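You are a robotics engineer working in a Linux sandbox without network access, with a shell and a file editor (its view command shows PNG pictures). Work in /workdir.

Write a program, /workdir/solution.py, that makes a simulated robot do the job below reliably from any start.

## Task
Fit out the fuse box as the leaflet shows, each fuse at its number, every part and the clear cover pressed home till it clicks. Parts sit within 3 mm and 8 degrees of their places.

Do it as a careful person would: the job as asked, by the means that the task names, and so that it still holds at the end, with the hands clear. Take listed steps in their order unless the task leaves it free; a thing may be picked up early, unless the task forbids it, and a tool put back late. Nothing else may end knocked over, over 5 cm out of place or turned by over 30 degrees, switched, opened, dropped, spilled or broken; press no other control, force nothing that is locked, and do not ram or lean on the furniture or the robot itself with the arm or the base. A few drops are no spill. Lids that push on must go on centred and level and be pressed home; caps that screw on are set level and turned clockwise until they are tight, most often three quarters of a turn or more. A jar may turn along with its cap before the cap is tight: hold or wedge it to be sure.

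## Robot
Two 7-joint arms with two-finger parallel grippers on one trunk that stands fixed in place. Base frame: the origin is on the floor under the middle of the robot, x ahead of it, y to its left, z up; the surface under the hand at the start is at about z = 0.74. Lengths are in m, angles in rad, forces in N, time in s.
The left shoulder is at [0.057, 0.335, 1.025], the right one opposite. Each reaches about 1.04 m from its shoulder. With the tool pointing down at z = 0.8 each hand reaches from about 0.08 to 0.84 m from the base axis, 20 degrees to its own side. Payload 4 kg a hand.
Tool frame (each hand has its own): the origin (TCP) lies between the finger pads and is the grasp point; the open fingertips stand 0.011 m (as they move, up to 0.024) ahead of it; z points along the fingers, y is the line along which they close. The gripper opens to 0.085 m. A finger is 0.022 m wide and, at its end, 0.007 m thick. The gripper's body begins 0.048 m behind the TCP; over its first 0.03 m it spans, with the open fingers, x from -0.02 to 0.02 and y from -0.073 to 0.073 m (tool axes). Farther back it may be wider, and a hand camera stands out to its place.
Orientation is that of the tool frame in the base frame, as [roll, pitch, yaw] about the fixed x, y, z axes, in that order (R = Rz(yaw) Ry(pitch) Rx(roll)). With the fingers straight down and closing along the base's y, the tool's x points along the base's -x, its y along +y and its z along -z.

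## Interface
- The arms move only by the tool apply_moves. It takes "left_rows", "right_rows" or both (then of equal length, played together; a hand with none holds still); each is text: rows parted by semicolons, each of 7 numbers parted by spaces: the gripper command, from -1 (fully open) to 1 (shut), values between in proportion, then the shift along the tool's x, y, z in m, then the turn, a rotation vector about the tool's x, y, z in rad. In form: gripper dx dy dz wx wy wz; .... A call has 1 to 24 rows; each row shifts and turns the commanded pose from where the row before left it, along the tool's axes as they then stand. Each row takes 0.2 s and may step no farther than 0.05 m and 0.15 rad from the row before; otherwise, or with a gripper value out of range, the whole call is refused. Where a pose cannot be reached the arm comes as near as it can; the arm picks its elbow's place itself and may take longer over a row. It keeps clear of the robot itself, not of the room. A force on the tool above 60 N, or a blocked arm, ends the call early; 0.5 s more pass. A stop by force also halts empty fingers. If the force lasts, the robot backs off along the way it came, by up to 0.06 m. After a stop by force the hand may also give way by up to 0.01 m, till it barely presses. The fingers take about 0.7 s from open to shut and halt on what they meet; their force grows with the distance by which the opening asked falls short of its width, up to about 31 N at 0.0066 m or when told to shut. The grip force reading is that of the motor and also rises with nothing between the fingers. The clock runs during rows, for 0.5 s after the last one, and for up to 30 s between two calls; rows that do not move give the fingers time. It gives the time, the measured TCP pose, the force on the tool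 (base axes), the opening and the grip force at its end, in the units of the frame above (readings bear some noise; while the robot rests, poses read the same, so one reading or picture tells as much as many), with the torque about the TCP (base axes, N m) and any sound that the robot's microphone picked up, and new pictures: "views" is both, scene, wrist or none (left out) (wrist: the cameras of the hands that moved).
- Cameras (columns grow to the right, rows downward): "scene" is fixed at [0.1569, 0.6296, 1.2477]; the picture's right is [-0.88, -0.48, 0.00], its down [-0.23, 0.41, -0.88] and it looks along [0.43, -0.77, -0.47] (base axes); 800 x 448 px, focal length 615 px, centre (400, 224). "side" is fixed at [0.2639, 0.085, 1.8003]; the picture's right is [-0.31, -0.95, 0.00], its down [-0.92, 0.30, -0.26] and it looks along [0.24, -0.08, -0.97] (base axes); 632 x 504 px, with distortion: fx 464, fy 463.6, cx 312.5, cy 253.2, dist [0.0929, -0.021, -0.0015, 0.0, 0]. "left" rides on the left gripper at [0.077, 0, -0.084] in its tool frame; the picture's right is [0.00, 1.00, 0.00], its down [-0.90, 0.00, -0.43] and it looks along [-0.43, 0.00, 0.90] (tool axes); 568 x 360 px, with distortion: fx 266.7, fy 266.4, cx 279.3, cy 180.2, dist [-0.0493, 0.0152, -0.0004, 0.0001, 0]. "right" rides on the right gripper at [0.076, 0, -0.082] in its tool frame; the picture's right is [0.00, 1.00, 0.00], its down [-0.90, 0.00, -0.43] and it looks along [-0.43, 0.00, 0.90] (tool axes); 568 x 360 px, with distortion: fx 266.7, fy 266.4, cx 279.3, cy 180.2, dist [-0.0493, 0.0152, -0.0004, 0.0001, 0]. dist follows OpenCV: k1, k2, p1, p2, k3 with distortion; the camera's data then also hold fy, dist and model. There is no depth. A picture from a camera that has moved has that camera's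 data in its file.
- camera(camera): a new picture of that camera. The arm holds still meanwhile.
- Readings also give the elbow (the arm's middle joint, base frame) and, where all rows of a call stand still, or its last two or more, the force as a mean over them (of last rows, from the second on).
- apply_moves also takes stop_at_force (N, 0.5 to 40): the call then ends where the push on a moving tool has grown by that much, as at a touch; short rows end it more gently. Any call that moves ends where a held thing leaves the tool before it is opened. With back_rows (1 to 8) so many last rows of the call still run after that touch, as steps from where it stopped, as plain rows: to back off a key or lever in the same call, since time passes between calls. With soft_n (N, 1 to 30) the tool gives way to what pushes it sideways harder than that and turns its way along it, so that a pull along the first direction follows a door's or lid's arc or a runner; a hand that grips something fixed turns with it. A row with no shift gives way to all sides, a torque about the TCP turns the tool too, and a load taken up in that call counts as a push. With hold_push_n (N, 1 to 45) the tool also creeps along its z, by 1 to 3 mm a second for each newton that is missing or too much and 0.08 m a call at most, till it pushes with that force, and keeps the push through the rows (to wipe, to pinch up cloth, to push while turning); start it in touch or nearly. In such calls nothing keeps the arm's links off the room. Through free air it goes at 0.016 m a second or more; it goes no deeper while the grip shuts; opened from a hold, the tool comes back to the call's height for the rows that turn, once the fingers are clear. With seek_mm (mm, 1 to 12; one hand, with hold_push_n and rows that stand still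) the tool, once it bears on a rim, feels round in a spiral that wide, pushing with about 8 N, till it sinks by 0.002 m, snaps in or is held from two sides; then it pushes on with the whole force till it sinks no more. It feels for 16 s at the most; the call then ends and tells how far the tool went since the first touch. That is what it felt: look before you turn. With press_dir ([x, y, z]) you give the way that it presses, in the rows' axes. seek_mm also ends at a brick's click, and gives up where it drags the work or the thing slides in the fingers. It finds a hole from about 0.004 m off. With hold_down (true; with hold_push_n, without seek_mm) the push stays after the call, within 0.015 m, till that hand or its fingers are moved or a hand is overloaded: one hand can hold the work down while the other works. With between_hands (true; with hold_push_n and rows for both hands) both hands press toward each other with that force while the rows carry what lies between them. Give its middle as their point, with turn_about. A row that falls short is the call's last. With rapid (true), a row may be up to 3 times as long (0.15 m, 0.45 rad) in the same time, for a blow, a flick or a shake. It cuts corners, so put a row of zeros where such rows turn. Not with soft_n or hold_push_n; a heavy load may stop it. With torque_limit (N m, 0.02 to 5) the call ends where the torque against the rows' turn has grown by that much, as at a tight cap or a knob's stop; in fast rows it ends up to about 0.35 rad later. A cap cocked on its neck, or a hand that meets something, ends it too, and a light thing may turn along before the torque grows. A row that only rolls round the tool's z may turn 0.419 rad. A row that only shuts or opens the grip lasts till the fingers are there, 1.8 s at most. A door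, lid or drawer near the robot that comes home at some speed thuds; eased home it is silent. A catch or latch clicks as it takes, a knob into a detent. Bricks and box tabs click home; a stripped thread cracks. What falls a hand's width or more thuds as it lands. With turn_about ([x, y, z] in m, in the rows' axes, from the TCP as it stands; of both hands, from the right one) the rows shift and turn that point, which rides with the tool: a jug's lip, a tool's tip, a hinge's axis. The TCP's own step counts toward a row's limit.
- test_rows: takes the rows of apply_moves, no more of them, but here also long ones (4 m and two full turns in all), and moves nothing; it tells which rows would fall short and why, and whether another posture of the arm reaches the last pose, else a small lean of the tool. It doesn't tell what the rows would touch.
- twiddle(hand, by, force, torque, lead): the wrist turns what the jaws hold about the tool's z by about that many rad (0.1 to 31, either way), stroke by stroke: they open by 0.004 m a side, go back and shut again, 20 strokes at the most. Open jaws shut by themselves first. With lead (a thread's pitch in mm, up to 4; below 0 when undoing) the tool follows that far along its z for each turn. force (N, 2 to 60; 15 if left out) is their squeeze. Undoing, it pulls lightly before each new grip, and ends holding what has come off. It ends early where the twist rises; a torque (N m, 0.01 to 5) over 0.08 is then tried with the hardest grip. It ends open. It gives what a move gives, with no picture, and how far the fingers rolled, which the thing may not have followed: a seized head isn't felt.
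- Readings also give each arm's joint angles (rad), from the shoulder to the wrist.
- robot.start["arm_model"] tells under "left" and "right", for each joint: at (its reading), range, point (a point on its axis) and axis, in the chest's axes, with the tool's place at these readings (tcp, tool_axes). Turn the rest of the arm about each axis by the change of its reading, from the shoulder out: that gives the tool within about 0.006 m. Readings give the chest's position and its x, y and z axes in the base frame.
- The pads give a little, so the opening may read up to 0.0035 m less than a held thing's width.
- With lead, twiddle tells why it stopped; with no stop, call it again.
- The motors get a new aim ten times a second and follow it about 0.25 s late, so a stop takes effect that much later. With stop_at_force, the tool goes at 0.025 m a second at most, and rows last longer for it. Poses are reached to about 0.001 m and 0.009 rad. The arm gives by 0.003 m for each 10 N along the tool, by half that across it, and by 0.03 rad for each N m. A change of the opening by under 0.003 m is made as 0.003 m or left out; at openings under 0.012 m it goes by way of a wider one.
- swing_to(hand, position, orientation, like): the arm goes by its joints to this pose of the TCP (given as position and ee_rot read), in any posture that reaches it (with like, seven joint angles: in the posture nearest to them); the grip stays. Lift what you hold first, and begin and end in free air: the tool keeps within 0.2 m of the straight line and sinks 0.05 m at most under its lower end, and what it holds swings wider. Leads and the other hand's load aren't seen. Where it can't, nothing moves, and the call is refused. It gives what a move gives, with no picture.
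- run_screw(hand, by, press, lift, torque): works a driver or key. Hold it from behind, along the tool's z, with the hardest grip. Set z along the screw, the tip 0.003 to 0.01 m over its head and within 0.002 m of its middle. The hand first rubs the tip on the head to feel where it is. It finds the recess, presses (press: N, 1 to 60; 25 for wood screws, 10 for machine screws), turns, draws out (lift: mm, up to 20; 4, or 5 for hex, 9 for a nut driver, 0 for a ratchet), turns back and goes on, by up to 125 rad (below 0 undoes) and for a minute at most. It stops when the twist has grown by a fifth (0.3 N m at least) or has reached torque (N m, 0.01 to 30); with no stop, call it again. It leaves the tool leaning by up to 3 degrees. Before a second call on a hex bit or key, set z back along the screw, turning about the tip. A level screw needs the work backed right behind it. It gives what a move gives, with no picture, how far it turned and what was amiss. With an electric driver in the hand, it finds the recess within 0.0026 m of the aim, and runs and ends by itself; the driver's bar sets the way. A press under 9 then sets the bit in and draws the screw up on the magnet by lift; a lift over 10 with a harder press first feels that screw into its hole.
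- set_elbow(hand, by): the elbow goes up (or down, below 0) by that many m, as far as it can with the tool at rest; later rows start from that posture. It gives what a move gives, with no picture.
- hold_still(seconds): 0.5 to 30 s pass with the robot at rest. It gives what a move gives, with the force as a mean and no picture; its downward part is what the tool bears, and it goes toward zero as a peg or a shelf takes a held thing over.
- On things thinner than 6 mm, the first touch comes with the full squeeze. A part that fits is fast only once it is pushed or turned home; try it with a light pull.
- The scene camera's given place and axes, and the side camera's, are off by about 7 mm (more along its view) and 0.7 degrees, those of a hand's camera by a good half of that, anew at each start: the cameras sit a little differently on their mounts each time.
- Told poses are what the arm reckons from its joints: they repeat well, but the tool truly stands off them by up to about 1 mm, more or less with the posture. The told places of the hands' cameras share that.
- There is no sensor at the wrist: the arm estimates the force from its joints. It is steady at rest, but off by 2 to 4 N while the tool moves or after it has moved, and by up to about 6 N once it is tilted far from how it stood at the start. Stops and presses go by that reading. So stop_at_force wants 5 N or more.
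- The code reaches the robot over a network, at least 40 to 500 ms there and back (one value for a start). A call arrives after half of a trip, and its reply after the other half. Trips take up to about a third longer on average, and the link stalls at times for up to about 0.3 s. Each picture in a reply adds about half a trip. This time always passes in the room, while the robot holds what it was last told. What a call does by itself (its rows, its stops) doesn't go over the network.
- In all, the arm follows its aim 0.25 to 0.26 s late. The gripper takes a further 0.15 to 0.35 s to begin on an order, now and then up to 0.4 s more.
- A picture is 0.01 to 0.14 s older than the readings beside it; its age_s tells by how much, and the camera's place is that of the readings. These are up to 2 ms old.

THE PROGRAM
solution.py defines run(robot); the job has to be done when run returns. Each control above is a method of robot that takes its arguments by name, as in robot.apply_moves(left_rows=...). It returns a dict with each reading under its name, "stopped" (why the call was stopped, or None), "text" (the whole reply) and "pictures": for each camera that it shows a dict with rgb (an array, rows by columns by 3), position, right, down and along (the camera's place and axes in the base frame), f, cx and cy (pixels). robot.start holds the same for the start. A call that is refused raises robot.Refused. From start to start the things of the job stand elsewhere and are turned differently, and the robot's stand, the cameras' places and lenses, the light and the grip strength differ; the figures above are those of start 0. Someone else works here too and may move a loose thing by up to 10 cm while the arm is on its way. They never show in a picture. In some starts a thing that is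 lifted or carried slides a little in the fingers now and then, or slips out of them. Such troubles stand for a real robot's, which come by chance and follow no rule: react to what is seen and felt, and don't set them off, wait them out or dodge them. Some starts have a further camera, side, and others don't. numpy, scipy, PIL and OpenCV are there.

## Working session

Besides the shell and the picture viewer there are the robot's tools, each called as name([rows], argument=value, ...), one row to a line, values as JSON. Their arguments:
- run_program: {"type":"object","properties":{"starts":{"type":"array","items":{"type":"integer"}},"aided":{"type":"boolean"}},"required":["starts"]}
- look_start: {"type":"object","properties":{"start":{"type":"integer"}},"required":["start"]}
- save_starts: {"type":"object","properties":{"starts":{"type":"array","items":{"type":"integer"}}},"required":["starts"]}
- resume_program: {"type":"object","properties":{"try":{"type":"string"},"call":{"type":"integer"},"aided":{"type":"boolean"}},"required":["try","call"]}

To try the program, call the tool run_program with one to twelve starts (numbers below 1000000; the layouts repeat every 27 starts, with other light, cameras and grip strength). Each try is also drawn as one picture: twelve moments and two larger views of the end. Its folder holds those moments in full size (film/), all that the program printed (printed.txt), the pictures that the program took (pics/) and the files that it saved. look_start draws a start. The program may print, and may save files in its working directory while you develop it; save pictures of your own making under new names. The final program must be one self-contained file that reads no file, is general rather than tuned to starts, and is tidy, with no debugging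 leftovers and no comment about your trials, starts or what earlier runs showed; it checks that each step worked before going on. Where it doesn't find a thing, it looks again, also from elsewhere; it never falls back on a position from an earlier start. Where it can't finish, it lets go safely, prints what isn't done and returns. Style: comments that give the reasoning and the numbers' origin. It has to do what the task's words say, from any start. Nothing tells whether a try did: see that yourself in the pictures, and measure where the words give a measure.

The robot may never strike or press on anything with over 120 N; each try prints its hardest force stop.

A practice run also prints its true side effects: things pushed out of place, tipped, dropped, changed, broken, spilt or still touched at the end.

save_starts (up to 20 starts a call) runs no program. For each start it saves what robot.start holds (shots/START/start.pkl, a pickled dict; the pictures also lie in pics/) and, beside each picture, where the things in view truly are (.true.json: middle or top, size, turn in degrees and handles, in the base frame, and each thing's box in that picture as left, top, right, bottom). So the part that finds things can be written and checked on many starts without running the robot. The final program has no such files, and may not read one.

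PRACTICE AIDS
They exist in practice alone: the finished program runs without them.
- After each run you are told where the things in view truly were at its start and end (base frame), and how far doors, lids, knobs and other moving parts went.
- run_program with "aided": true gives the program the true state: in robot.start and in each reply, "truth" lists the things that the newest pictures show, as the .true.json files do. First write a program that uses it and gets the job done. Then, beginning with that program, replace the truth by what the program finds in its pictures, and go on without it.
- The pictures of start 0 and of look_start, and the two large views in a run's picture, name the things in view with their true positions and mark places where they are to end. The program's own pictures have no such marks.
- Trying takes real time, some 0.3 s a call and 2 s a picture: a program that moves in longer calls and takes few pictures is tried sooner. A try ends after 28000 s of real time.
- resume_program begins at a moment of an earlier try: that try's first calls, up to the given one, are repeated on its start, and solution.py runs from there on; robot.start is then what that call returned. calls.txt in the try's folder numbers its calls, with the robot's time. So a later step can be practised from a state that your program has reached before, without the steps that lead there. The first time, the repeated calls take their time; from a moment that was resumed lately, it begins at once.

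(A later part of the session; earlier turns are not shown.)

run_program(starts=[1,2,3,4,5,6,7,8], aided=true)

```text
start 1: the program ran to its end; ended at 1723 s after 1346 calls; force stops 0; side effects: none; picture: runs/027_start1/film.png
truly, at the start (base frame, m): green thirty amp fuse middle [0.694, 0.281, 0.743], turned 175.0 degrees; blue fifteen amp fuse middle [0.47, 0.099, 0.743], turned -76.0 degrees; red ten amp fuse middle [0.585, 0.132, 0.743], turned -179.0 degrees; orange five amp fuse middle [0.423, 0.266, 0.743], turned -60.0 degrees; yellow twenty amp fuse middle [0.428, 0.053, 0.743], turned -16.0 degrees; red ten amp fuse middle [0.476, 0.189, 0.743], turned 38.0 degrees; purple three amp fuse middle [0.628, 0.21, 0.757], turned -90.0 degrees; blue fifteen amp fuse middle [0.582, 0.294, 0.743], turned -8.0 degrees; black relay middle [0.447, -0.496, 0.747], turned 81.0 degrees; white relay middle [0.601, -0.526, 0.747], turned 10.0 degrees; white relay middle [0.792, -0.404, 0.747], turned -55.0 degrees; black relay middle [0.844, -0.351, 0.747], turned -62.0 degrees; round flasher middle [0.747, -0.173, 0.754], turned -132.0 degrees; brown diode middle [0.464, -0.161, 0.745], turned -118.0 degrees; blue igniter middle [0.727, -0.092, 0.752], turned 78.0 degrees; clear fuse cover middle [0.706, 0.153, 0.753], turned -48.0 degrees
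truly, at the end (base frame, m): green thirty amp fuse middle [0.548, 0.038, 0.775], turned -90.0 degrees; blue fifteen amp fuse middle [0.548, 0.022, 0.775], turned -90.0 degrees; red ten amp fuse middle [0.547, 0.006, 0.775], turned -90.0 degrees; orange five amp fuse middle [0.548, -0.01, 0.775], turned -90.0 degrees; yellow twenty amp fuse middle [0.547, -0.026, 0.775], turned -90.0 degrees; red ten amp fuse middle [0.548, -0.042, 0.775], turned -90.0 degrees; purple three amp fuse middle [0.547, -0.058, 0.775], turned -90.0 degrees; blue fifteen amp fuse middle [0.547, -0.074, 0.775], turned -90.0 degrees; black relay middle [0.615, -0.07, 0.781], turned -90.0 degrees; white relay middle [0.615, -0.034, 0.781], turned -90.0 degrees; white relay middle [0.616, 0.002, 0.782], turned -90.0 degrees; black relay middle [0.901, -0.341, 0.747], turned -9.0 degrees; round flasher middle [0.615, -0.112, 0.786], turned 87.0 degrees; brown diode middle [0.398, -0.014, 0.745], turned 89.0 degrees; blue igniter middle [0.583, -0.164, 0.79], turned -90.0 degrees; clear fuse cover middle [0.547, -0.018, 0.778], turned -90.0 degrees

start 2: the program ran to its end; ended at 1955 s after 1485 calls; force stops 0; side effects: none; picture: runs/027_start2/film.png
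truly, at the start (base frame, m): green thirty amp fuse middle [0.678, 0.3, 0.757], turned -90.0 degrees; blue fifteen amp fuse middle [0.63, 0.266, 0.743], turned 148.0 degrees; red ten amp fuse middle [0.739, 0.142, 0.743], turned 103.0 degrees; orange five amp fuse middle [0.366, 0.303, 0.743], turned 1.0 degrees; yellow twenty amp fuse middle [0.386, 0.171, 0.743], turned -116.0 degrees; red ten amp fuse middle [0.734, 0.197, 0.743], turned 35.0 degrees; purple three amp fuse middle [0.678, 0.26, 0.757], turned -90.0 degrees; blue fifteen amp fuse middle [0.699, 0.376, 0.745], turned 7.0 degrees; black relay middle [0.741, 0.025, 0.747], turned -113.0 degrees; white relay middle [0.808, -0.253, 0.747], turned -35.0 degrees; white relay middle [0.494, -0.401, 0.747], turned 156.0 degrees; black relay middle [0.482, -0.2, 0.747], turned 161.0 degrees; round flasher middle [0.718, -0.534, 0.754], turned -58.0 degrees; brown diode middle [0.761, -0.201, 0.745], turned -95.0 degrees; blue igniter middle [0.457, -0.133, 0.752], turned 78.0 degrees; clear fuse cover middle [0.761, 0.303, 0.753], turned -87.0 degrees
truly, at the end (base frame, m): green thirty amp fuse middle [0.597, 0.088, 0.775], turned 90.0 degrees; blue fifteen amp fuse middle [0.598, 0.072, 0.775], turned -90.0 degrees; red ten amp fuse middle [0.598, 0.056, 0.775], turned -90.0 degrees; orange five amp fuse middle [0.598, 0.04, 0.775], turned -90.0 degrees; yellow twenty amp fuse middle [0.598, 0.024, 0.775], turned -90.0 degrees; red ten amp fuse middle [0.597, 0.008, 0.775], turned -90.0 degrees; purple three amp fuse middle [0.598, -0.008, 0.775], turned -90.0 degrees; blue fifteen amp fuse middle [0.597, -0.024, 0.775], turned -90.0 degrees; black relay middle [0.666, -0.02, 0.782], turned -90.0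 degrees; white relay middle [0.665, 0.052, 0.781], turned -90.0 degrees; white relay middle [0.665, 0.016, 0.782], turned -90.0 degrees; black relay middle [0.482, -0.2, 0.747], turned 161.0 degrees; round flasher middle [0.665, -0.062, 0.786], turned -89.0 degrees; brown diode middle [0.598, -0.066, 0.778], turned -90.0 degrees; blue igniter middle [0.633, -0.114, 0.79], turned -90.0 degrees; clear fuse cover middle [0.597, 0.032, 0.778], turned -90.0 degrees

start 3: the program ran to its end; ended at 1347 s after 994 calls; force stops 0; side effects: none; picture: runs/027_start3/film.png
truly, at the start (base frame, m): green thirty amp fuse middle [0.676, 0.176, 0.743], turned 150.0 degrees; blue fifteen amp fuse middle [0.351, -0.015, 0.743], turned 74.0 degrees; red ten amp fuse middle [0.713, 0.013, 0.743], turned -174.0 degrees; orange five amp fuse middle [0.451, 0.184, 0.743], turned 83.0 degrees; yellow twenty amp fuse middle [0.427, -0.064, 0.743], turned 28.0 degrees; red ten amp fuse middle [0.452, 0.081, 0.743], turned 178.0 degrees; purple three amp fuse middle [0.458, 0.005, 0.743], turned 50.0 degrees; blue fifteen amp fuse middle [0.464, 0.14, 0.743], turned -88.0 degrees; black relay middle [0.504, -0.357, 0.747], turned -46.0 degrees; white relay middle [0.696, -0.159, 0.747], turned -106.0 degrees; white relay middle [0.622, -0.355, 0.747], turned 46.0 degrees; black relay middle [0.706, -0.296, 0.747], turned 178.0 degrees; round flasher middle [0.588, -0.495, 0.754], turned 167.0 degrees; brown diode middle [0.415, -0.429, 0.745], turned -77.0 degrees; blue igniter middle [0.618, -0.667, 0.752], turned -148.0 degrees; clear fuse cover middle [0.736, 0.089, 0.753], turned 21.0 degrees
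truly, at the end (base frame, m): green thirty amp fuse middle [0.548, -0.062, 0.775], turned -90.0 degrees; blue fifteen amp fuse middle [0.548, -0.078, 0.775], turned -90.0 degrees; red ten amp fuse middle [0.547, -0.094, 0.775], turned -90.0 degrees; orange five amp fuse middle [0.548, -0.11, 0.775], turned -90.0 degrees; yellow twenty amp fuse middle [0.547, -0.126, 0.775], turned -90.0 degrees; red ten amp fuse middle [0.548, -0.142, 0.775], turned -90.0 degrees; purple three amp fuse middle [0.547, -0.158, 0.775], turned -90.0 degrees; blue fifteen amp fuse middle [0.547, -0.174, 0.775], turned -90.0 degrees; black relay middle [0.615, -0.17, 0.781], turned -90.0 degrees; white relay middle [0.616, -0.098, 0.782], turned -90.0 degrees; white relay middle [0.615, -0.134, 0.781], turned -90.0 degrees; black relay middle [0.615, -0.062, 0.782], turned -90.0 degrees; round flasher middle [0.615, -0.212, 0.786], turned -94.0 degrees; brown diode middle [0.547, -0.216, 0.778], turned -90.0 degrees; blue igniter middle [0.583, -0.264, 0.79], turned -90.0 degrees; clear fuse cover middle [0.547, -0.118, 0.778], turned -90.0 degrees

start 4: the program ran to its end; ended at 6098 s after 3897 calls; force stops 0; side effects: none; picture: runs/027_start4/film.png
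truly, at the start (base frame, m): green thirty amp fuse middle [0.59, 0.302, 0.743], turned 35.0 degrees; blue fifteen amp fuse middle [0.407, 0.237, 0.743], turned 26.0 degrees; red ten amp fuse middle [0.472, 0.105, 0.743], turned 107.0 degrees; orange five amp fuse middle [0.472, 0.284, 0.743], turned -117.0 degrees; yellow twenty amp fuse middle [0.474, 0.207, 0.743], turned 18.0 degrees; red ten amp fuse middle [0.528, 0.3, 0.757], turned -90.0 degrees; purple three amp fuse middle [0.595, 0.196, 0.743], turned -88.0 degrees; blue fifteen amp fuse middle [0.697, 0.327, 0.743], turned 94.0 degrees; black relay middle [0.735, -0.143, 0.747], turned -173.0 degrees; white relay middle [0.743, -0.004, 0.747], turned -55.0 degrees; white relay middle [0.663, -0.437, 0.748], turned 0.0 degrees; black relay middle [0.699, -0.09, 0.747], turned 168.0 degrees; round flasher middle [0.774, -0.289, 0.754], turned 11.0 degrees; brown diode middle [0.343, -0.377, 0.745], turned -16.0 degrees; blue igniter middle [0.43, -0.154, 0.752], turned -8.0 degrees; clear fuse cover middle [0.737, 0.182, 0.753], turned -95.0 degrees
truly, at the end (base frame, m): green thirty amp fuse middle [0.601, 0.291, 0.743], turned 43.0 degrees; blue fifteen amp fuse middle [0.548, 0.072, 0.775], turned -90.0 degrees; red ten amp fuse middle [0.547, 0.056, 0.775], turned -90.0 degrees; orange five amp fuse middle [0.547, 0.04, 0.775], turned -90.0 degrees; yellow twenty amp fuse middle [0.547, 0.024, 0.775], turned -90.0 degrees; red ten amp fuse middle [0.547, 0.008, 0.775], turned 90.0 degrees; purple three amp fuse middle [0.547, -0.008, 0.775], turned -90.0 degrees; blue fifteen amp fuse middle [0.548, -0.024, 0.775], turned -90.0 degrees; black relay middle [0.616, 0.088, 0.781], turned -90.0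 degrees; white relay middle [0.478, 0.063, 0.751], turned -82.0 degrees; white relay middle [0.615, 0.052, 0.781], turned -90.0 degrees; black relay middle [0.615, -0.02, 0.781], turned 90.0 degrees; round flasher middle [0.774, -0.289, 0.754], turned 11.0 degrees; brown diode middle [0.547, -0.066, 0.778], turned -90.0 degrees; blue igniter middle [0.583, -0.114, 0.79], turned -90.0 degrees; clear fuse cover middle [0.737, 0.182, 0.753], turned -95.0 degrees
/workdir/core.py:30: RuntimeWarning: invalid value encountered in matmul
  return np.asarray(points) @ pose[:3, :3].T + pose[:3, 3]

start 5: the program ran to its end; ended at 1423 s after 939 calls; force stops 0; side effects: none; picture: runs/027_start5/film.png
truly, at the start (base frame, m): green thirty amp fuse middle [0.788, 0.214, 0.743], turned 172.0 degrees; blue fifteen amp fuse middle [0.578, 0.26, 0.757], turned -90.0 degrees; red ten amp fuse middle [0.516, 0.131, 0.743], turned -135.0 degrees; orange five amp fuse middle [0.613, 0.379, 0.743], turned 50.0 degrees; yellow twenty amp fuse middle [0.5, 0.069, 0.743], turned 18.0 degrees; red ten amp fuse middle [0.516, 0.307, 0.743], turned 161.0 degrees; purple three amp fuse middle [0.638, 0.272, 0.743], turned 11.0 degrees; blue fifteen amp fuse middle [0.732, 0.251, 0.743], turned 147.0 degrees; black relay middle [0.468, -0.178, 0.747], turned 104.0 degrees; white relay middle [0.63, -0.233, 0.747], turned -105.0 degrees; white relay middle [0.509, -0.314, 0.747], turned -93.0 degrees; black relay middle [0.523, -0.111, 0.747], turned -46.0 degrees; round flasher middle [0.511, -0.027, 0.754], turned -14.0 degrees; brown diode middle [0.51, -0.252, 0.745], turned -35.0 degrees; blue igniter middle [0.809, -0.366, 0.752], turned -41.0 degrees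; clear fuse cover middle [0.751, 0.102, 0.753], turned -94.0 degrees
truly, at the end (base frame, m): green thirty amp fuse middle [0.598, 0.088, 0.775], turned -90.0 degrees; blue fifteen amp fuse middle [0.597, -0.024, 0.775], turned -90.0 degrees; red ten amp fuse middle [0.597, 0.056, 0.775], turned -90.0 degrees; orange five amp fuse middle [0.598, 0.04, 0.775], turned -90.0 degrees; yellow twenty amp fuse middle [0.598, 0.024, 0.775], turned -90.0 degrees; red ten amp fuse middle [0.598, 0.008, 0.775], turned -90.0 degrees; purple three amp fuse middle [0.598, -0.008, 0.775], turned -90.0 degrees; blue fifteen amp fuse middle [0.598, 0.072, 0.775], turned -90.0 degrees; black relay middle [0.665, -0.02, 0.782], turned -90.0 degrees; white relay middle [0.665, 0.052, 0.781], turned -90.0 degrees; white relay middle [0.665, 0.016, 0.782], turned -90.0 degrees; black relay middle [0.665, 0.088, 0.782], turned -90.0 degrees; round flasher middle [0.665, -0.062, 0.786], turned -87.0 degrees; brown diode middle [0.598, -0.066, 0.778], turned -90.0 degrees; blue igniter middle [0.633, -0.114, 0.79], turned -90.0 degrees; clear fuse cover middle [0.597, 0.032, 0.778], turned -90.0 degrees

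start 6: the program ran to its end; ended at 1888 s after 1160 calls; force stops 2, the hardest at 60 N; side effects: none; picture: runs/027_start6/film.png
truly, at the start (base frame, m): green thirty amp fuse middle [0.482, 0.268, 0.743], turned 92.0 degrees; blue fifteen amp fuse middle [0.441, 0.128, 0.743], turned 177.0 degrees; red ten amp fuse middle [0.7, 0.107, 0.743], turned -41.0 degrees; orange five amp fuse middle [0.395, 0.278, 0.743], turned 150.0 degrees; yellow twenty amp fuse middle [0.48, 0.118, 0.743], turned -1.0 degrees; red ten amp fuse middle [0.539, 0.298, 0.759], turned -23.0 degrees; purple three amp fuse middle [0.576, 0.235, 0.743], turned -144.0 degrees; blue fifteen amp fuse middle [0.488, 0.336, 0.743], turned -46.0 degrees; black relay middle [0.747, -0.152, 0.747], turned 15.0 degrees; white relay middle [0.503, -0.549, 0.747], turned 153.0 degrees; white relay middle [0.675, -0.2, 0.747], turned -103.0 degrees; black relay middle [0.455, -0.279, 0.747], turned 4.0 degrees; round flasher middle [0.793, -0.311, 0.754], turned -58.0 degrees; brown diode middle [0.722, -0.034, 0.745], turned -147.0 degrees; blue igniter middle [0.381, -0.348, 0.752], turned 43.0 degrees; clear fuse cover middle [0.761, 0.235, 0.753], turned 157.0 degrees
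truly, at the end (base frame, m): green thirty amp fuse middle [0.548, 0.038, 0.775], turned -90.0 degrees; blue fifteen amp fuse middle [0.548, 0.022, 0.775], turned -90.0 degrees; red ten amp fuse middle [0.547, 0.006, 0.775], turned -90.0 degrees; orange five amp fuse middle [0.548, -0.01, 0.775], turned -90.0 degrees; yellow twenty amp fuse middle [0.547, -0.026, 0.775], turned -90.0 degrees; red ten amp fuse middle [0.539, 0.297, 0.757], turned -23.0 degrees; purple three amp fuse middle [0.548, -0.058, 0.775], turned -90.0 degrees; blue fifteen amp fuse middle [0.548, -0.074, 0.775], turned -90.0 degrees; black relay middle [0.615, -0.07, 0.781], turned -90.0 degrees; white relay middle [0.503, -0.549, 0.747], turned 153.0 degrees; black relay middle [0.615, 0.038, 0.781], turned -90.0 degrees; round flasher middle [0.615, -0.112, 0.786], turned -89.0 degrees; brown diode middle [0.547, -0.116, 0.778], turned -90.0 degrees; blue igniter middle [0.583, -0.164, 0.79], turned -90.0 degrees; clear fuse cover middle [0.547, -0.018, 0.778], turned 90.0 degrees

start 7: the program ran to its end; ended at 2396 s after 1635 calls; force stops 0; side effects: none; picture: runs/027_start7/film.png
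truly, at the start (base frame, m): green thirty amp fuse middle [0.583, 0.326, 0.743], turned -86.0 degrees; blue fifteen amp fuse middle [0.314, 0.279, 0.743], turned -109.0 degrees; red ten amp fuse middle [0.473, 0.159, 0.743], turned -137.0 degrees; orange five amp fuse middle [0.377, 0.452, 0.743], turned 24.0 degrees; yellow twenty amp fuse middle [0.414, 0.285, 0.743], turned -48.0 degrees; red ten amp fuse middle [0.43, 0.244, 0.743], turned 175.0 degrees; purple three amp fuse middle [0.628, 0.31, 0.757], turned -90.0 degrees; blue fifteen amp fuse middle [0.591, 0.384, 0.743], turned -154.0 degrees; black relay middle [0.703, -0.34, 0.747], turned 180.0 degrees; white relay middle [0.471, -0.358, 0.747], turned -157.0 degrees; white relay middle [0.661, -0.434, 0.747], turned -101.0 degrees; black relay middle [0.417, -0.048, 0.747], turned 171.0 degrees; round flasher middle [0.791, -0.188, 0.754], turned -135.0 degrees; brown diode middle [0.483, -0.009, 0.745], turned 73.0 degrees; blue igniter middle [0.57, -0.337, 0.756], turned -26.0 degrees; clear fuse cover middle [0.702, 0.346, 0.753], turned 73.0 degrees
truly, at the end (base frame, m): green thirty amp fuse middle [0.594, 0.257, 0.743], turned -91.0 degrees; blue fifteen amp fuse middle [0.548, 0.026, 0.775], turned -90.0 degrees; red ten amp fuse middle [0.547, 0.106, 0.775], turned -90.0 degrees; orange five amp fuse middle [0.548, 0.09, 0.775], turned -90.0 degrees; yellow twenty amp fuse middle [0.548, 0.074, 0.775], turned -90.0 degrees; red ten amp fuse middle [0.548, 0.058, 0.775], turned -90.0 degrees; purple three amp fuse middle [0.547, 0.042, 0.775], turned 90.0 degrees; blue fifteen amp fuse middle [0.548, 0.122, 0.775], turned -90.0 degrees; black relay middle [0.396, 0.028, 0.747],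 turned 90.0 degrees; white relay middle [0.615, 0.102, 0.782], turned -90.0 degrees; white relay middle [0.615, 0.066, 0.785], turned -90.0 degrees; black relay middle [0.615, 0.138, 0.782], turned -90.0 degrees; round flasher middle [0.615, -0.012, 0.786], turned -90.0 degrees; brown diode middle [0.548, -0.016, 0.778], turned -90.0 degrees; blue igniter middle [0.583, -0.064, 0.79], turned -90.0 degrees; clear fuse cover middle [0.547, 0.082, 0.778], turned -90.0 degrees
/workdir/core.py:30: RuntimeWarning: invalid value encountered in matmul
  return np.asarray(points) @ pose[:3, :3].T + pose[:3, 3]

start 8: the program ran to its end; ended at 1767 s after 1051 calls; force stops 0; side effects: none; picture: runs/027_start8/film.png
truly, at the start (base frame, m): green thirty amp fuse middle [0.658, 0.173, 0.743], turned 0.0 degrees; blue fifteen amp fuse middle [0.66, 0.046, 0.743], turned 75.0 degrees; red ten amp fuse middle [0.726, -0.048, 0.743], turned -48.0 degrees; orange five amp fuse middle [0.588, 0.257, 0.743], turned 86.0 degrees; yellow twenty amp fuse middle [0.483, 0.062, 0.743], turned 57.0 degrees; red ten amp fuse middle [0.356, 0.054, 0.743], turned 47.0 degrees; purple three amp fuse middle [0.696, -0.004, 0.743], turned -141.0 degrees; blue fifteen amp fuse middle [0.655, 0.258, 0.743], turned 35.0 degrees; black relay middle [0.694, -0.407, 0.747], turned -60.0 degrees; white relay middle [0.721, -0.238, 0.747], turned 169.0 degrees; white relay middle [0.587, -0.613, 0.747], turned -99.0 degrees; black relay middle [0.563, -0.47, 0.747], turned 118.0 degrees; round flasher middle [0.396, -0.237, 0.754], turned 166.0 degrees; brown diode middle [0.735, -0.314, 0.745], turned -116.0 degrees; blue igniter middle [0.53, -0.342, 0.752],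 turned 46.0 degrees; clear fuse cover middle [0.74, 0.13, 0.753], turned -72.0 degrees
truly, at the end (base frame, m): green thirty amp fuse middle [0.547, -0.062, 0.775], turned -90.0 degrees; blue fifteen amp fuse middle [0.655, 0.146, 0.743], turned 120.0 degrees; red ten amp fuse middle [0.547, -0.094, 0.775], turned -90.0 degrees; orange five amp fuse middle [0.546, -0.11, 0.775], turned -90.0 degrees; yellow twenty amp fuse middle [0.547, -0.126, 0.775], turned -90.0 degrees; red ten amp fuse middle [0.546, -0.142, 0.775], turned -90.0 degrees; purple three amp fuse middle [0.546, -0.158, 0.775], turned -90.0 degrees; blue fifteen amp fuse middle [0.655, 0.258, 0.743], turned 35.0 degrees; black relay middle [0.615, -0.062, 0.781], turned -90.0 degrees; white relay middle [0.615, -0.098, 0.781], turned -90.0 degrees; white relay middle [0.615, -0.134, 0.781], turned -90.0 degrees; black relay middle [0.615, -0.17, 0.782], turned -90.0 degrees; round flasher middle [0.615, -0.212, 0.786], turned -87.0 degrees; brown diode middle [0.548, -0.216, 0.778], turned -90.0 degrees; blue igniter middle [0.583, -0.264, 0.79], turned -90.0 degrees; clear fuse cover middle [0.547, -0.118, 0.778], turned -90.0 degrees
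```

```bash
cd /workdir; cat > sm.py <<'E'
import sys,glob,re,itertools
for d in sorted(glob.glob(f'/workdir/runs/{sys.argv[1]}*'),key=lambda d:int(d.split('start')[-1])):
    L=[l.rstrip() for l in open(d+'/log.txt') if l.startswith('##')]
    out=[]
    for l in L:
        m=re.match(r'## (\d+) t=(\d+) cpu=(\d+) real=(\d+) (.*)',l); n,t,c,r,msg=m.groups()
        if msg=='end': out.append((f't={t} cpu={c} real={r}',n)); continue
        if re.search(r'clicked True|is home',msg):
            h=float(re.findall(r'-?[\d.]+',msg)[-1]) if 'height' in msg else 0
            if abs(h)<1.5: continue
        msg=msg.replace('it does not lie as was thought','LIE').replace('the fingers did not close on it as planned','CLOSE').replace('it slipped out of the fingers','SLIP').replace('it does not go in','NOTIN').replace('no hand can get at it','NOHAND').replace('it is not to be found','LOST').replace(' A fuse','')
        out.append((msg[:110],n))
    print(d.split('/')[-1][4:],'|',' | '.join(f"{k}@{g[0][1]}"+(f"x{len(g)}" if len(g)>1 else '') for k,g in ((k,list(g)) for k,g in itertools.groupby(out,key=lambda e:e[0]))))
E
python sm.py 027
```

```text
start1 | black relay: the right arm stopped: stopped in row 1 (right hand): the held thing left the tool; the commanded@115 | black relay: LIE@120 | black relay: CLOSE@138 | black relay: the right arm stopped: stopped in row 1 (right hand): the held thing left the tool; the commanded@155 | black relay: LIE@162 | black relay: the right arm stopped: stopped in row 1 (right hand): the held thing left the tool; the commanded@179 | black relay: LIE@184 | black relay: CLOSE@202 | white relay: clicked True True, height 2.0@250 | white relay: NOTIN@301 | white relay: LIE@312 | white relay: NOTIN@358 | white relay: clicked True True, height 1.5@391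 | black relay: NOTIN@430 | black relay: clicked True True, height 1.5@477 | flasher: clicked True True, height 2.1@541 | diode: NOTIN@634x8 | Not fitted: black relay, diode@1343 | t=1723 cpu=121 real=3215@1346
start2 | black relay: NOTIN@163x8 | white relay: LIE@493 | white relay: NOTIN@546 | white relay: LIE@557 | white relay: NOTIN@607 | white relay: LIE@619 | white relay: clicked True True, height 1.5@662x2 | black relay: NOTIN@783 | black relay: clicked True True, height 1.6@822 | flasher: clicked True True, height 3.1@889 | green 30: clicked False True, height 0.8@1048 | red 10: NOTIN@1150 | Not fitted: black relay@1483 | t=1955 cpu=124 real=3469@1485
start3 | black relay: clicked True True, height 1.5@145 | white relay: LIE@195 | white relay: clicked True True, height 1.5@238 | white relay: NOTIN@298 | white relay: LIE@309 | white relay: clicked True True, height 1.7@353 | flasher: clicked True True, height 1.6@487 | diode: NOTIN@581 | All parts are fitted.@991 | t=1347 cpu=108 real=2496@994
start4 | black relay: SLIP@141 | white relay: LIE@227 | white relay: SLIP@249 | white relay: LIE@277 | white relay: clicked False True, height 0.6@323 | white relay: LOST@505x8 | flasher: CLOSE@1845x8 | igniter: LIE@2008 | green 30: CLOSE@2106 | green 30: NOHAND@2127x7 | purple 3: CLOSE@2440x2 | blue 15: CLOSE@2537x4 | cover: LOST@2849 | cover: LIE@3047 | cover: LOST@3244x2 | cover: LIE@3543x4 | Not fitted: white relay, flasher, green 30, cover@3894 | t=6098 cpu=594 real=8333@3897
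start5 | black relay: clicked True True, height 1.6@152 | white relay: clicked True True, height 1.5@235 | black relay: clicked True True, height 1.8@269 | flasher: clicked True True, height 1.8@334 | green 30: the arm cannot reach the socket@484 | All parts are fitted.@937 | t=1423 cpu=96 real=2492@939
start6 | black relay: NOTIN@155x2 | black relay: clicked True True, height 1.8@244 | white relay: the right arm stopped: stopped in row 1 (right hand): the force on the tool passed its limit at 6@252x2 | white relay: CLOSE@269 | white relay: NOHAND@280x13 | black relay: clicked True True, height 1.7@459 | flasher: clicked True True, height 1.9@526 | igniter: LIE@545 | red 10: SLIP@868x8 | Not fitted: white relay, white relay, red 10@1157 | t=1888 cpu=202 real=3201@1160
start7 | black relay: NOTIN@160x3 | black relay: clicked True True, height 7.8@287 | white relay: LIE@311 | white relay: clicked True True, height 1.6@355 | white relay: clicked False False, height 5.1@397 | black relay: NOTIN@452x8 | flasher: clicked True True, height 1.8@797 | igniter: LIE@828 | diode: NOTIN@914x2 | green 30: CLOSE@1011x2 | green 30: the left arm stopped: stopped in row 1 (left hand): the held thing left the tool; the commanded pose@1050 | green 30: LIE@1055 | green 30: the left arm stopped: stopped in row 1 (left hand): the held thing left the tool; the commanded pose@1072 | green 30: LIE@1077 | green 30: CLOSE@1096x2 | red 10: NOTIN@1218 | red 10: SLIP@1358 | blue 15: CLOSE@1474x4 | Not fitted: black relay, green 30@1633 | t=2395 cpu=135 real=4143@1635
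start8 | white relay: LIE@166x2 | black relay: CLOSE@277 | igniter: LIE@427 | blue 15: CLOSE@592x3 | blue 15: NOHAND@655x13 | Not fitted: blue 15, blue 15@1048 | t=1767 cpu=159 real=2910@1051
```

```bash
cd /workdir; ls; wc -l src/*.py dev.py xl.py sm.py; cat build.sh; cat solution.py; nproc; free -g
```

```text
__pycache__
ba.py
build.sh
core.py
dev.py
ed.py
explib.py
mont.py
old
pics
runs
shots
sm.py
solution.py
src
start0
t1.py
t2.py
t3.py
t4.py
t_cal.py
tmp
tools.py
vis.py
xl.py
  146 src/a_base.py
  181 src/b_hand.py
  218 src/c_see.py
   94 src/d_box.py
  218 src/e_parts.py
  108 src/f_bench.py
   87 src/g_grips.py
  396 src/h_work.py
   74 dev.py
   74 xl.py
   13 sm.py
 1609 total
#!/bin/bash
cd /workdir; cat src/*.py > core.py
import sys; sys.path.insert(0,'/workdir')
import dev
def run(robot): dev.main(robot)
2
               total        used        free      shared  buff/cache   available
Mem:               3           0           3           0           0           3
Swap:              0           0           0
```

```bash
cd /workdir; cat src/a_base.py src/b_hand.py
```

```text
import functools
import itertools

import cv2
import numpy as np
from scipy.ndimage import map_coordinates
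from scipy.spatial.transform import Rotation

MM = 0.001
DEG = np.pi / 180
X, Y, Z = np.eye(3)


# ---------------------------------------------------------------- geometry

def frame(at=(0, 0, 0), turn=(0, 0, 0)):
    """A 4 x 4 pose from a place and a rotation vector, or many poses from many of them."""
    at, turn = np.broadcast_arrays(np.array(at, float), np.array(turn, float))
    pose = np.tile(np.eye(4), (*at.shape[:-1], 1, 1))
    pose[..., :3, :3] = Rotation.from_rotvec(turn.reshape(-1, 3).copy()).as_matrix().reshape(*at.shape, 3)
    pose[..., :3, 3] = at
    return pose


def inverse(pose):
    return np.linalg.inv(pose)


def place(pose, points):
    return np.asarray(points) @ pose[:3, :3].T + pose[:3, 3]


def turn_of(pose):
    return Rotation.from_matrix(pose[:3, :3]).as_rotvec()


def shifted(pose, by):
    return frame(by) @ pose


def nudged(pose, step):
    """The pose after a small step in its own axes: three shifts in mm, three turns in mrad."""
    return pose @ frame(step[..., :3] * MM, step[..., 3:] * MM)


def apart(a, b):
    """Distance and angle between two poses."""
    return np.linalg.norm(a[:3, 3] - b[:3, 3]), np.linalg.norm(turn_of(inverse(a) @ b))


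def between(a, b, share):
    pose = a @ frame(turn=turn_of(inverse(a) @ b) * share)
    pose[:3, 3] = a[:3, 3] + (b[:3, 3] - a[:3, 3]) * share
    return pose


def unit(vectors):
    return vectors / np.maximum(np.linalg.norm(vectors, axis=-1, keepdims=True), 1e-12)


def grid(*axes):
    """All combinations of the values, one to a row."""
    return np.array(list(itertools.product(*axes)), float)


class Shape:
    """A set of cuboids: the poses of their middles and their half sizes."""

    def __init__(self, poses=(), halves=()):
        self.poses, self.halves = np.reshape(poses, (-1, 4, 4)), np.reshape(halves, (-1, 3))

    @classmethod
    def spans(cls, *cuboids):
        """From the ranges of x, y and z of each cuboid, in mm."""
        low, high = np.moveaxis(np.sort(cuboids) * MM, -1, 0)
        return cls(frame((low + high) / 2), (high - low) / 2)

    def __add__(self, other):
        return Shape(np.r_[self.poses, other.poses], np.r_[self.halves, other.halves])

    def moved(self, pose):
        """The shape at this pose, or its copies at these poses."""
        poses = np.reshape(pose, (-1, 1, 4, 4))
        return type(self)(poses @ self.poses, np.tile(self.halves, (len(poses), 1)))

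    def grown(self, by):
        return type(self)(self.poses, self.halves + by)

    def corners(self):
        local = grid(*[(-1, 1)] * 3) * self.halves[:, None]
        return (local @ self.poses[:, :3, :3].transpose(0, 2, 1) + self.poses[:, None, :3, 3]).reshape(-1, 3)

    def near(self, point, reach):
        """Those cuboids that come within about that reach of the point."""
        local = ((point - self.poses[:, None, :3, 3]) @ self.poses[:, :3, :3])[:, 0]
        keep = (np.abs(local) < self.halves + reach).all(1)
        return Shape(self.poses[keep], self.halves[keep])

    def depths(self, eye, rays):
        """How far along each ray from the eye each cuboid begins (infinite where the ray misses it)."""
        turns = self.poses[:, :3, :3].transpose(0, 2, 1)
        start = np.float32(turns @ (eye - self.poses[:, :3, 3])[..., None])
        ways = (np.float32(turns).reshape(-1, 3) @ np.float32(rays).T).reshape(len(turns), 3, len(rays))
        enter, leave = self.crossings(start, ways + np.float32(1e-12), np.float32(self.halves[..., None]))
        return np.where((enter < leave) & (leave > 0), enter, np.inf)

    @staticmethod
    def crossings(start, ways, halves):
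        middle, half = -start / ways, np.abs(halves / ways)
        return (middle - half).max(1), (middle + half).min(1)

    def hides(self, points, eye):
        """Whether the shape stands between the eye and each point."""
        return (self.depths(eye, points - eye) < 1).any(0)

    def gaps(self, poses, other, far=0.03):
        """For each pose of this shape its gap to the other, up to far; below 0 where they overlap.
        It is the widest gap along the 15 axes that can part two cuboids."""
        own = self.moved(poses)
        reach, other_reach = ((np.abs(s.poses[:, :3, :3]) @ s.halves[..., None])[..., 0] for s in (own, other))
        offsets = other.poses[:, :3, 3] - own.poses[:, None, :3, 3]
        i, j = np.nonzero((np.abs(offsets) < reach[:, None] + other_reach + far).all(-1))
        back = own.poses[i, :3, :3].transpose(0, 2, 1)
        turn, t = back @ other.poses[j, :3, :3], back @ offsets[i, j][..., None]
        a, b, size = own.halves[i][:, :, None], other.halves[j][:, None], np.abs(turn)
        p, q = [1, 2, 0], [2, 0, 1]
        faces = np.abs(t) - a - (size * b).sum(2, keepdims=True)
        other_faces = np.abs((t * turn).sum(1, keepdims=True)) - b - (size * a).sum(1, keepdims=True)
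        edges = (np.abs(t[:, q] * turn[:, p] - t[:, p] * turn[:, q]) - a[:, p] * size[:, q] - a[:, q] * size[:, p]
                 - b[..., p] * size[..., q] - b[..., q] * size[..., p])
        edges = np.where(size < 0.999, edges / np.sqrt(np.maximum(1 - turn ** 2, 1e-6)), -np.inf)
        gaps = np.full(len(own.poses) // len(self.poses), far)
        np.minimum.at(gaps, i // len(self.poses), np.maximum(np.maximum(faces, other_faces), edges).max((1, 2)))
        return gaps


class Can(Shape):
    """Cylinders round the z axes of the cuboids. Only rays tell them from cuboids."""

    @staticmethod
    def crossings(start, ways, halves):
        enter, leave = Shape.crossings(start[:, 2:], ways[:, 2:], halves[:, 2:])
        speed = (ways[:, :2] ** 2).sum(1)
        middle = -(start[:, :2] * ways[:, :2]).sum(1) / speed
        half = np.sqrt(np.maximum(middle ** 2 - ((start[:, :2] ** 2).sum(1) - halves[:, 0] ** 2) / speed, 0))
        return np.maximum(enter, middle - half), np.minimum(leave, middle + half)


# ---------------------------------------------------------------- the robot

FULL_OPENING = 0.085
ROW_SHIFT, ROW_TURN = 0.048, 0.148      # just inside the limits of one row
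WRIST_TO_TCP, ARM_REACH = 0.3095, (0.30, 0.722)      # from the arm model; the reach is shoulder to wrist
CAMERA = frame((0.0765, 0, -0.083), -Y * 25.5 * DEG)     # in the tool frame; its z is the line of sight
PAD_HALF_WIDTH = 0.011
NO_PART = 2 * MM        # no part is this thin, wherever it is held


def pointing_down(at, yaw=0.0, lean=0.0):
    """A tool pose. Yaw 0 has the camera on the robot's side; a lean above 0 tips the hand toward
    its camera, so that the camera sinks."""
    return frame(at, Z * yaw) @ frame(turn=Y * (np.pi - lean))


def looking_at(target, distance, yaw, lean):
    """The tool pose whose camera has the target in the middle of its picture."""
    tool = pointing_down((0, 0, 0), yaw, lean)
    return shifted(tool, target - place(tool @ CAMERA, Z * distance))


def tip_reach(opening):
    """How far the fingertips stand ahead of the TCP. Each finger rides on a 57.5 mm link, which
    gives the 11 mm (open) and 24 mm (shut) of the data sheet."""
    return np.sqrt(0.0575 ** 2 - (opening / 2 - 0.0056) ** 2) - 0.033


def finger_shape(opening, narrowest=None):
    """The room that the fingers take between two openings, measured in pictures from the other hand."""
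    narrowest = opening if narrowest is None else narrowest
    inner, outer, tip = narrowest / 2 / MM, opening / 2 / MM, tip_reach(narrowest) / MM
    links = [(11, 0, 7.5, -38, 0), (8, 7, 13, -38, -5), (14, 0, 14, -55, -28), (18, 0, 34, -65, -40)]
    return Shape.spans(*[((-x, x), (side * (inner + y0), side * (outer + y1)), (tip + z0, tip + z1))
                         for x, y0, y1, z0, z1 in links for side in (-1, 1)],
                       *[((-20, 20), (side * inner, side * 75), (-95, tip - 62)) for side in (-1, 1)])


HAND_BODY = Shape.spans(((-20, 20), (-42, 42), (-100, -48)),        # palm
                        ((-38, 38), (-38, 38), (-310, -98)),        # wrist
                        ((-57, -30), (-18, 18), (-120, -79)),       # plug
                        ((38, 82), (-46, 46), (-163, -138)),        # the arm's own sensor head
                        ((61, 99), (-20, 20), (-117, -83)))         # camera


def sweep(a, b, long_way=False):
    """Poses a row apart from a to b: the TCP goes straight while the tool tips over and rolls."""
    axis = np.cross(a[:3, 2], b[:3, 2])
    tip = unit(axis) * np.arctan2(np.linalg.norm(axis), a[:3, 2] @ b[:3, 2])
    roll = turn_of(inverse(frame(turn=tip) @ a) @ b)[2]
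    roll -= long_way * np.copysign(2 * np.pi, roll)
    count = int(max(np.hypot(roll, np.linalg.norm(tip)) / ROW_TURN, apart(a, b)[0] / ROW_SHIFT) * 1.01) + 1
    shares = np.arange(1, count + 1)[:, None] / count
    poses = frame(turn=tip * shares) @ a @ frame(turn=Z * roll * shares)
    poses[:, :3, 3] = a[:3, 3] + (b[:3, 3] - a[:3, 3]) * shares
    return list(poses)


class Setback(Exception):
    """A step did not work out, so the work on this part starts over. The part is likely near the place, if one is given."""

    def __init__(self, message, place=None):
        super().__init__(message)
        self.place = place


class Hand:
    """One arm with its gripper and camera."""

    def __init__(self, robot, name):
        self.robot, self.name = robot, name
        self.side = 1 if name == "left" else -1
        self.shoulder = np.array([0.057, 0.335 * self.side, 1.025])
        self.rest = pointing_down((0.42, 0.5 * self.side, 1.0), -135 * DEG)      # clear of the other arm's work
        self.bias = np.zeros(3)         # by how much this arm's reckoning differs from the right one's
        self.mount = np.zeros(6)        # the camera's true pose against its told one
        self.asked = FULL_OPENING
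        self.kind, self.held = None, None       # what it holds, and the pose of that in the tool frame
        self.read(robot.start)

    def read(self, reply):
        self.reply = reply
        self.pose = frame(reply[self.name + "_position"] - self.bias,
                          Rotation.from_euler("xyz", reply[self.name + "_ee_rot"]).as_rotvec())
        self.opening = reply[self.name + "_gripper_width"]

    def shape(self):
        if self.kind:
            return finger_shape(self.opening) + HAND_BODY + self.kind.shape.moved(self.held)
        return finger_shape(max(self.opening, self.asked), min(self.opening, self.asked)) + HAND_BODY

    def in_reach(self, poses, margin=0.0):
        span = np.linalg.norm(poses[..., :3, 3] - poses[..., :3, 2] * WRIST_TO_TCP - self.shoulder, axis=-1)
        return (ARM_REACH[0] + margin < span) & (span < ARM_REACH[1] - margin)

    def rows(self, poses):
        """The rows that lead from the measured pose through these poses."""
        grip = np.clip(1 - 2 * self.asked / FULL_OPENING, -1, 1)
        steps = inverse(np.array([self.pose, *poses[:-1]])) @ poses
        return [" ".join(f"{value:.6f}" for value in (grip, *step[:3, 3], *turn_of(step))) for step in steps]

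    def move(self, *goals, opening=None, step=ROW_SHIFT, **options):
        """Goes through the goals in straight lines. Gives False where a touch that was asked for ended it."""
        self.asked = self.asked if opening is None else min(opening, FULL_OPENING)
        poses = [self.pose]
        for goal in goals or [self.pose]:
            last = poses[-1]
            count = int(max(np.divide(apart(last, goal), (step, ROW_TURN)))) + 1
            poses += [between(last, goal, (k + 1) / count) for k in range(count)]
        rows = self.rows(poses[1:])
        for first in range(0, len(rows), 24):
            self.read(self.robot.apply_moves(**{self.name + "_rows": "; ".join(rows[first:first + 24])}, **options))
            if self.kind and (self.opening < NO_PART or "left the tool" in str(self.reply["stopped"])):
                self.kind = self.held = None
                raise Setback("it slipped out of the fingers", self.pose[:3, 3])
            if self.reply["stopped"]:
                if not options:
                    raise Setback(f"the {self.name} arm stopped: {self.reply['stopped']}")
                return False
        return True

    def rise(self, by, **options):
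        return self.move(shifted(self.pose, Z * by), **options)

    def push(self, force, *goals):
        """Presses straight down with this force, on the spot or along the goals. Gives whether it clicked."""
        self.move(*(goals or [self.pose] * 6), step=MM, hold_push_n=force, press_dir=(-self.pose[2, :3]).tolist())
        return "heard: snap" in self.reply["text"]

    def can_follow(self, path):
        """Asks the robot whether its joints allow the path."""
        picks = np.unique(np.linspace(0, len(path) - 1, 24).round().astype(int))
        rows = "; ".join(self.rows([path[k] for k in picks]))
        return "every row is in reach" in self.robot.test_rows(**{self.name + "_rows": rows})["text"]

    def paths(self, goal, obstacles):
        """Ways to the goal that clear the obstacles, for either way of rolling the lowest one."""
        shape = self.shape()
        # The arm lags and cuts corners, so it gets 20 mm of room wherever its ends have as much.
        room = shape.gaps([self.pose, goal], obstacles, 0.021).min() - MM
        for long_way in (False, True):
            for height in (0, 0.83, 0.87, 0.93, 1.0):
                up, over = (shifted(pose, Z * max(0, height - pose[2, 3])) for pose in (self.pose, goal))
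                rise = sweep(self.pose, up) if height > self.pose[2, 3] else []
                sink = sweep(over, goal) if height > goal[2, 3] else []
                path = rise + sweep(up, over, long_way) + sink
                if shape.gaps(path, obstacles, 0.021).min() >= room:
                    yield path
                    break

    def reach(self, goal, obstacles, then=()):
        """Takes the first clear path that the joints allow, with the poses that are to follow it.
        Gives whether the hand arrived."""
        if not self.in_reach(np.array([goal, *then])).all():
            return False
        path = next((path for path in self.paths(goal, obstacles) if self.can_follow([*path, *then])), None)
        if path is not None:
            self.move(*path)
        return path is not None and self.at(goal)

    def at(self, goal):
        distance, angle = apart(self.pose, goal)
        return distance < 0.012 and angle < 0.06

    def park(self, obstacles):
        """Goes to its resting place and there untwists the arm, where that has wound itself up."""
        if not self.at(self.rest) and not self.reach(self.rest, obstacles):
            self.move(shifted(self.pose, (-0.05, 0, max(0, 0.97 - self.pose[2, 3]))))
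        easy = [0.4 * -self.side, 0.35, 0, 1.7, 0, 1.1, 0]      # elbow up, each joint far from its stops
        joints = np.subtract(self.reply[self.name + "_joint angles"], easy)
        if not self.at(self.rest) or np.abs(joints).max() > 1.2:
            try:
                self.read(self.robot.swing_to(hand=self.name, position=self.rest[:3, 3].tolist(), like=easy,
                                              orientation=Rotation.from_matrix(self.rest[:3, :3]).as_euler("xyz").tolist()))
            except self.robot.Refused:
                pass

    def look(self):
        return View(self.robot.camera(camera=self.name)["pictures"][self.name], self)
```

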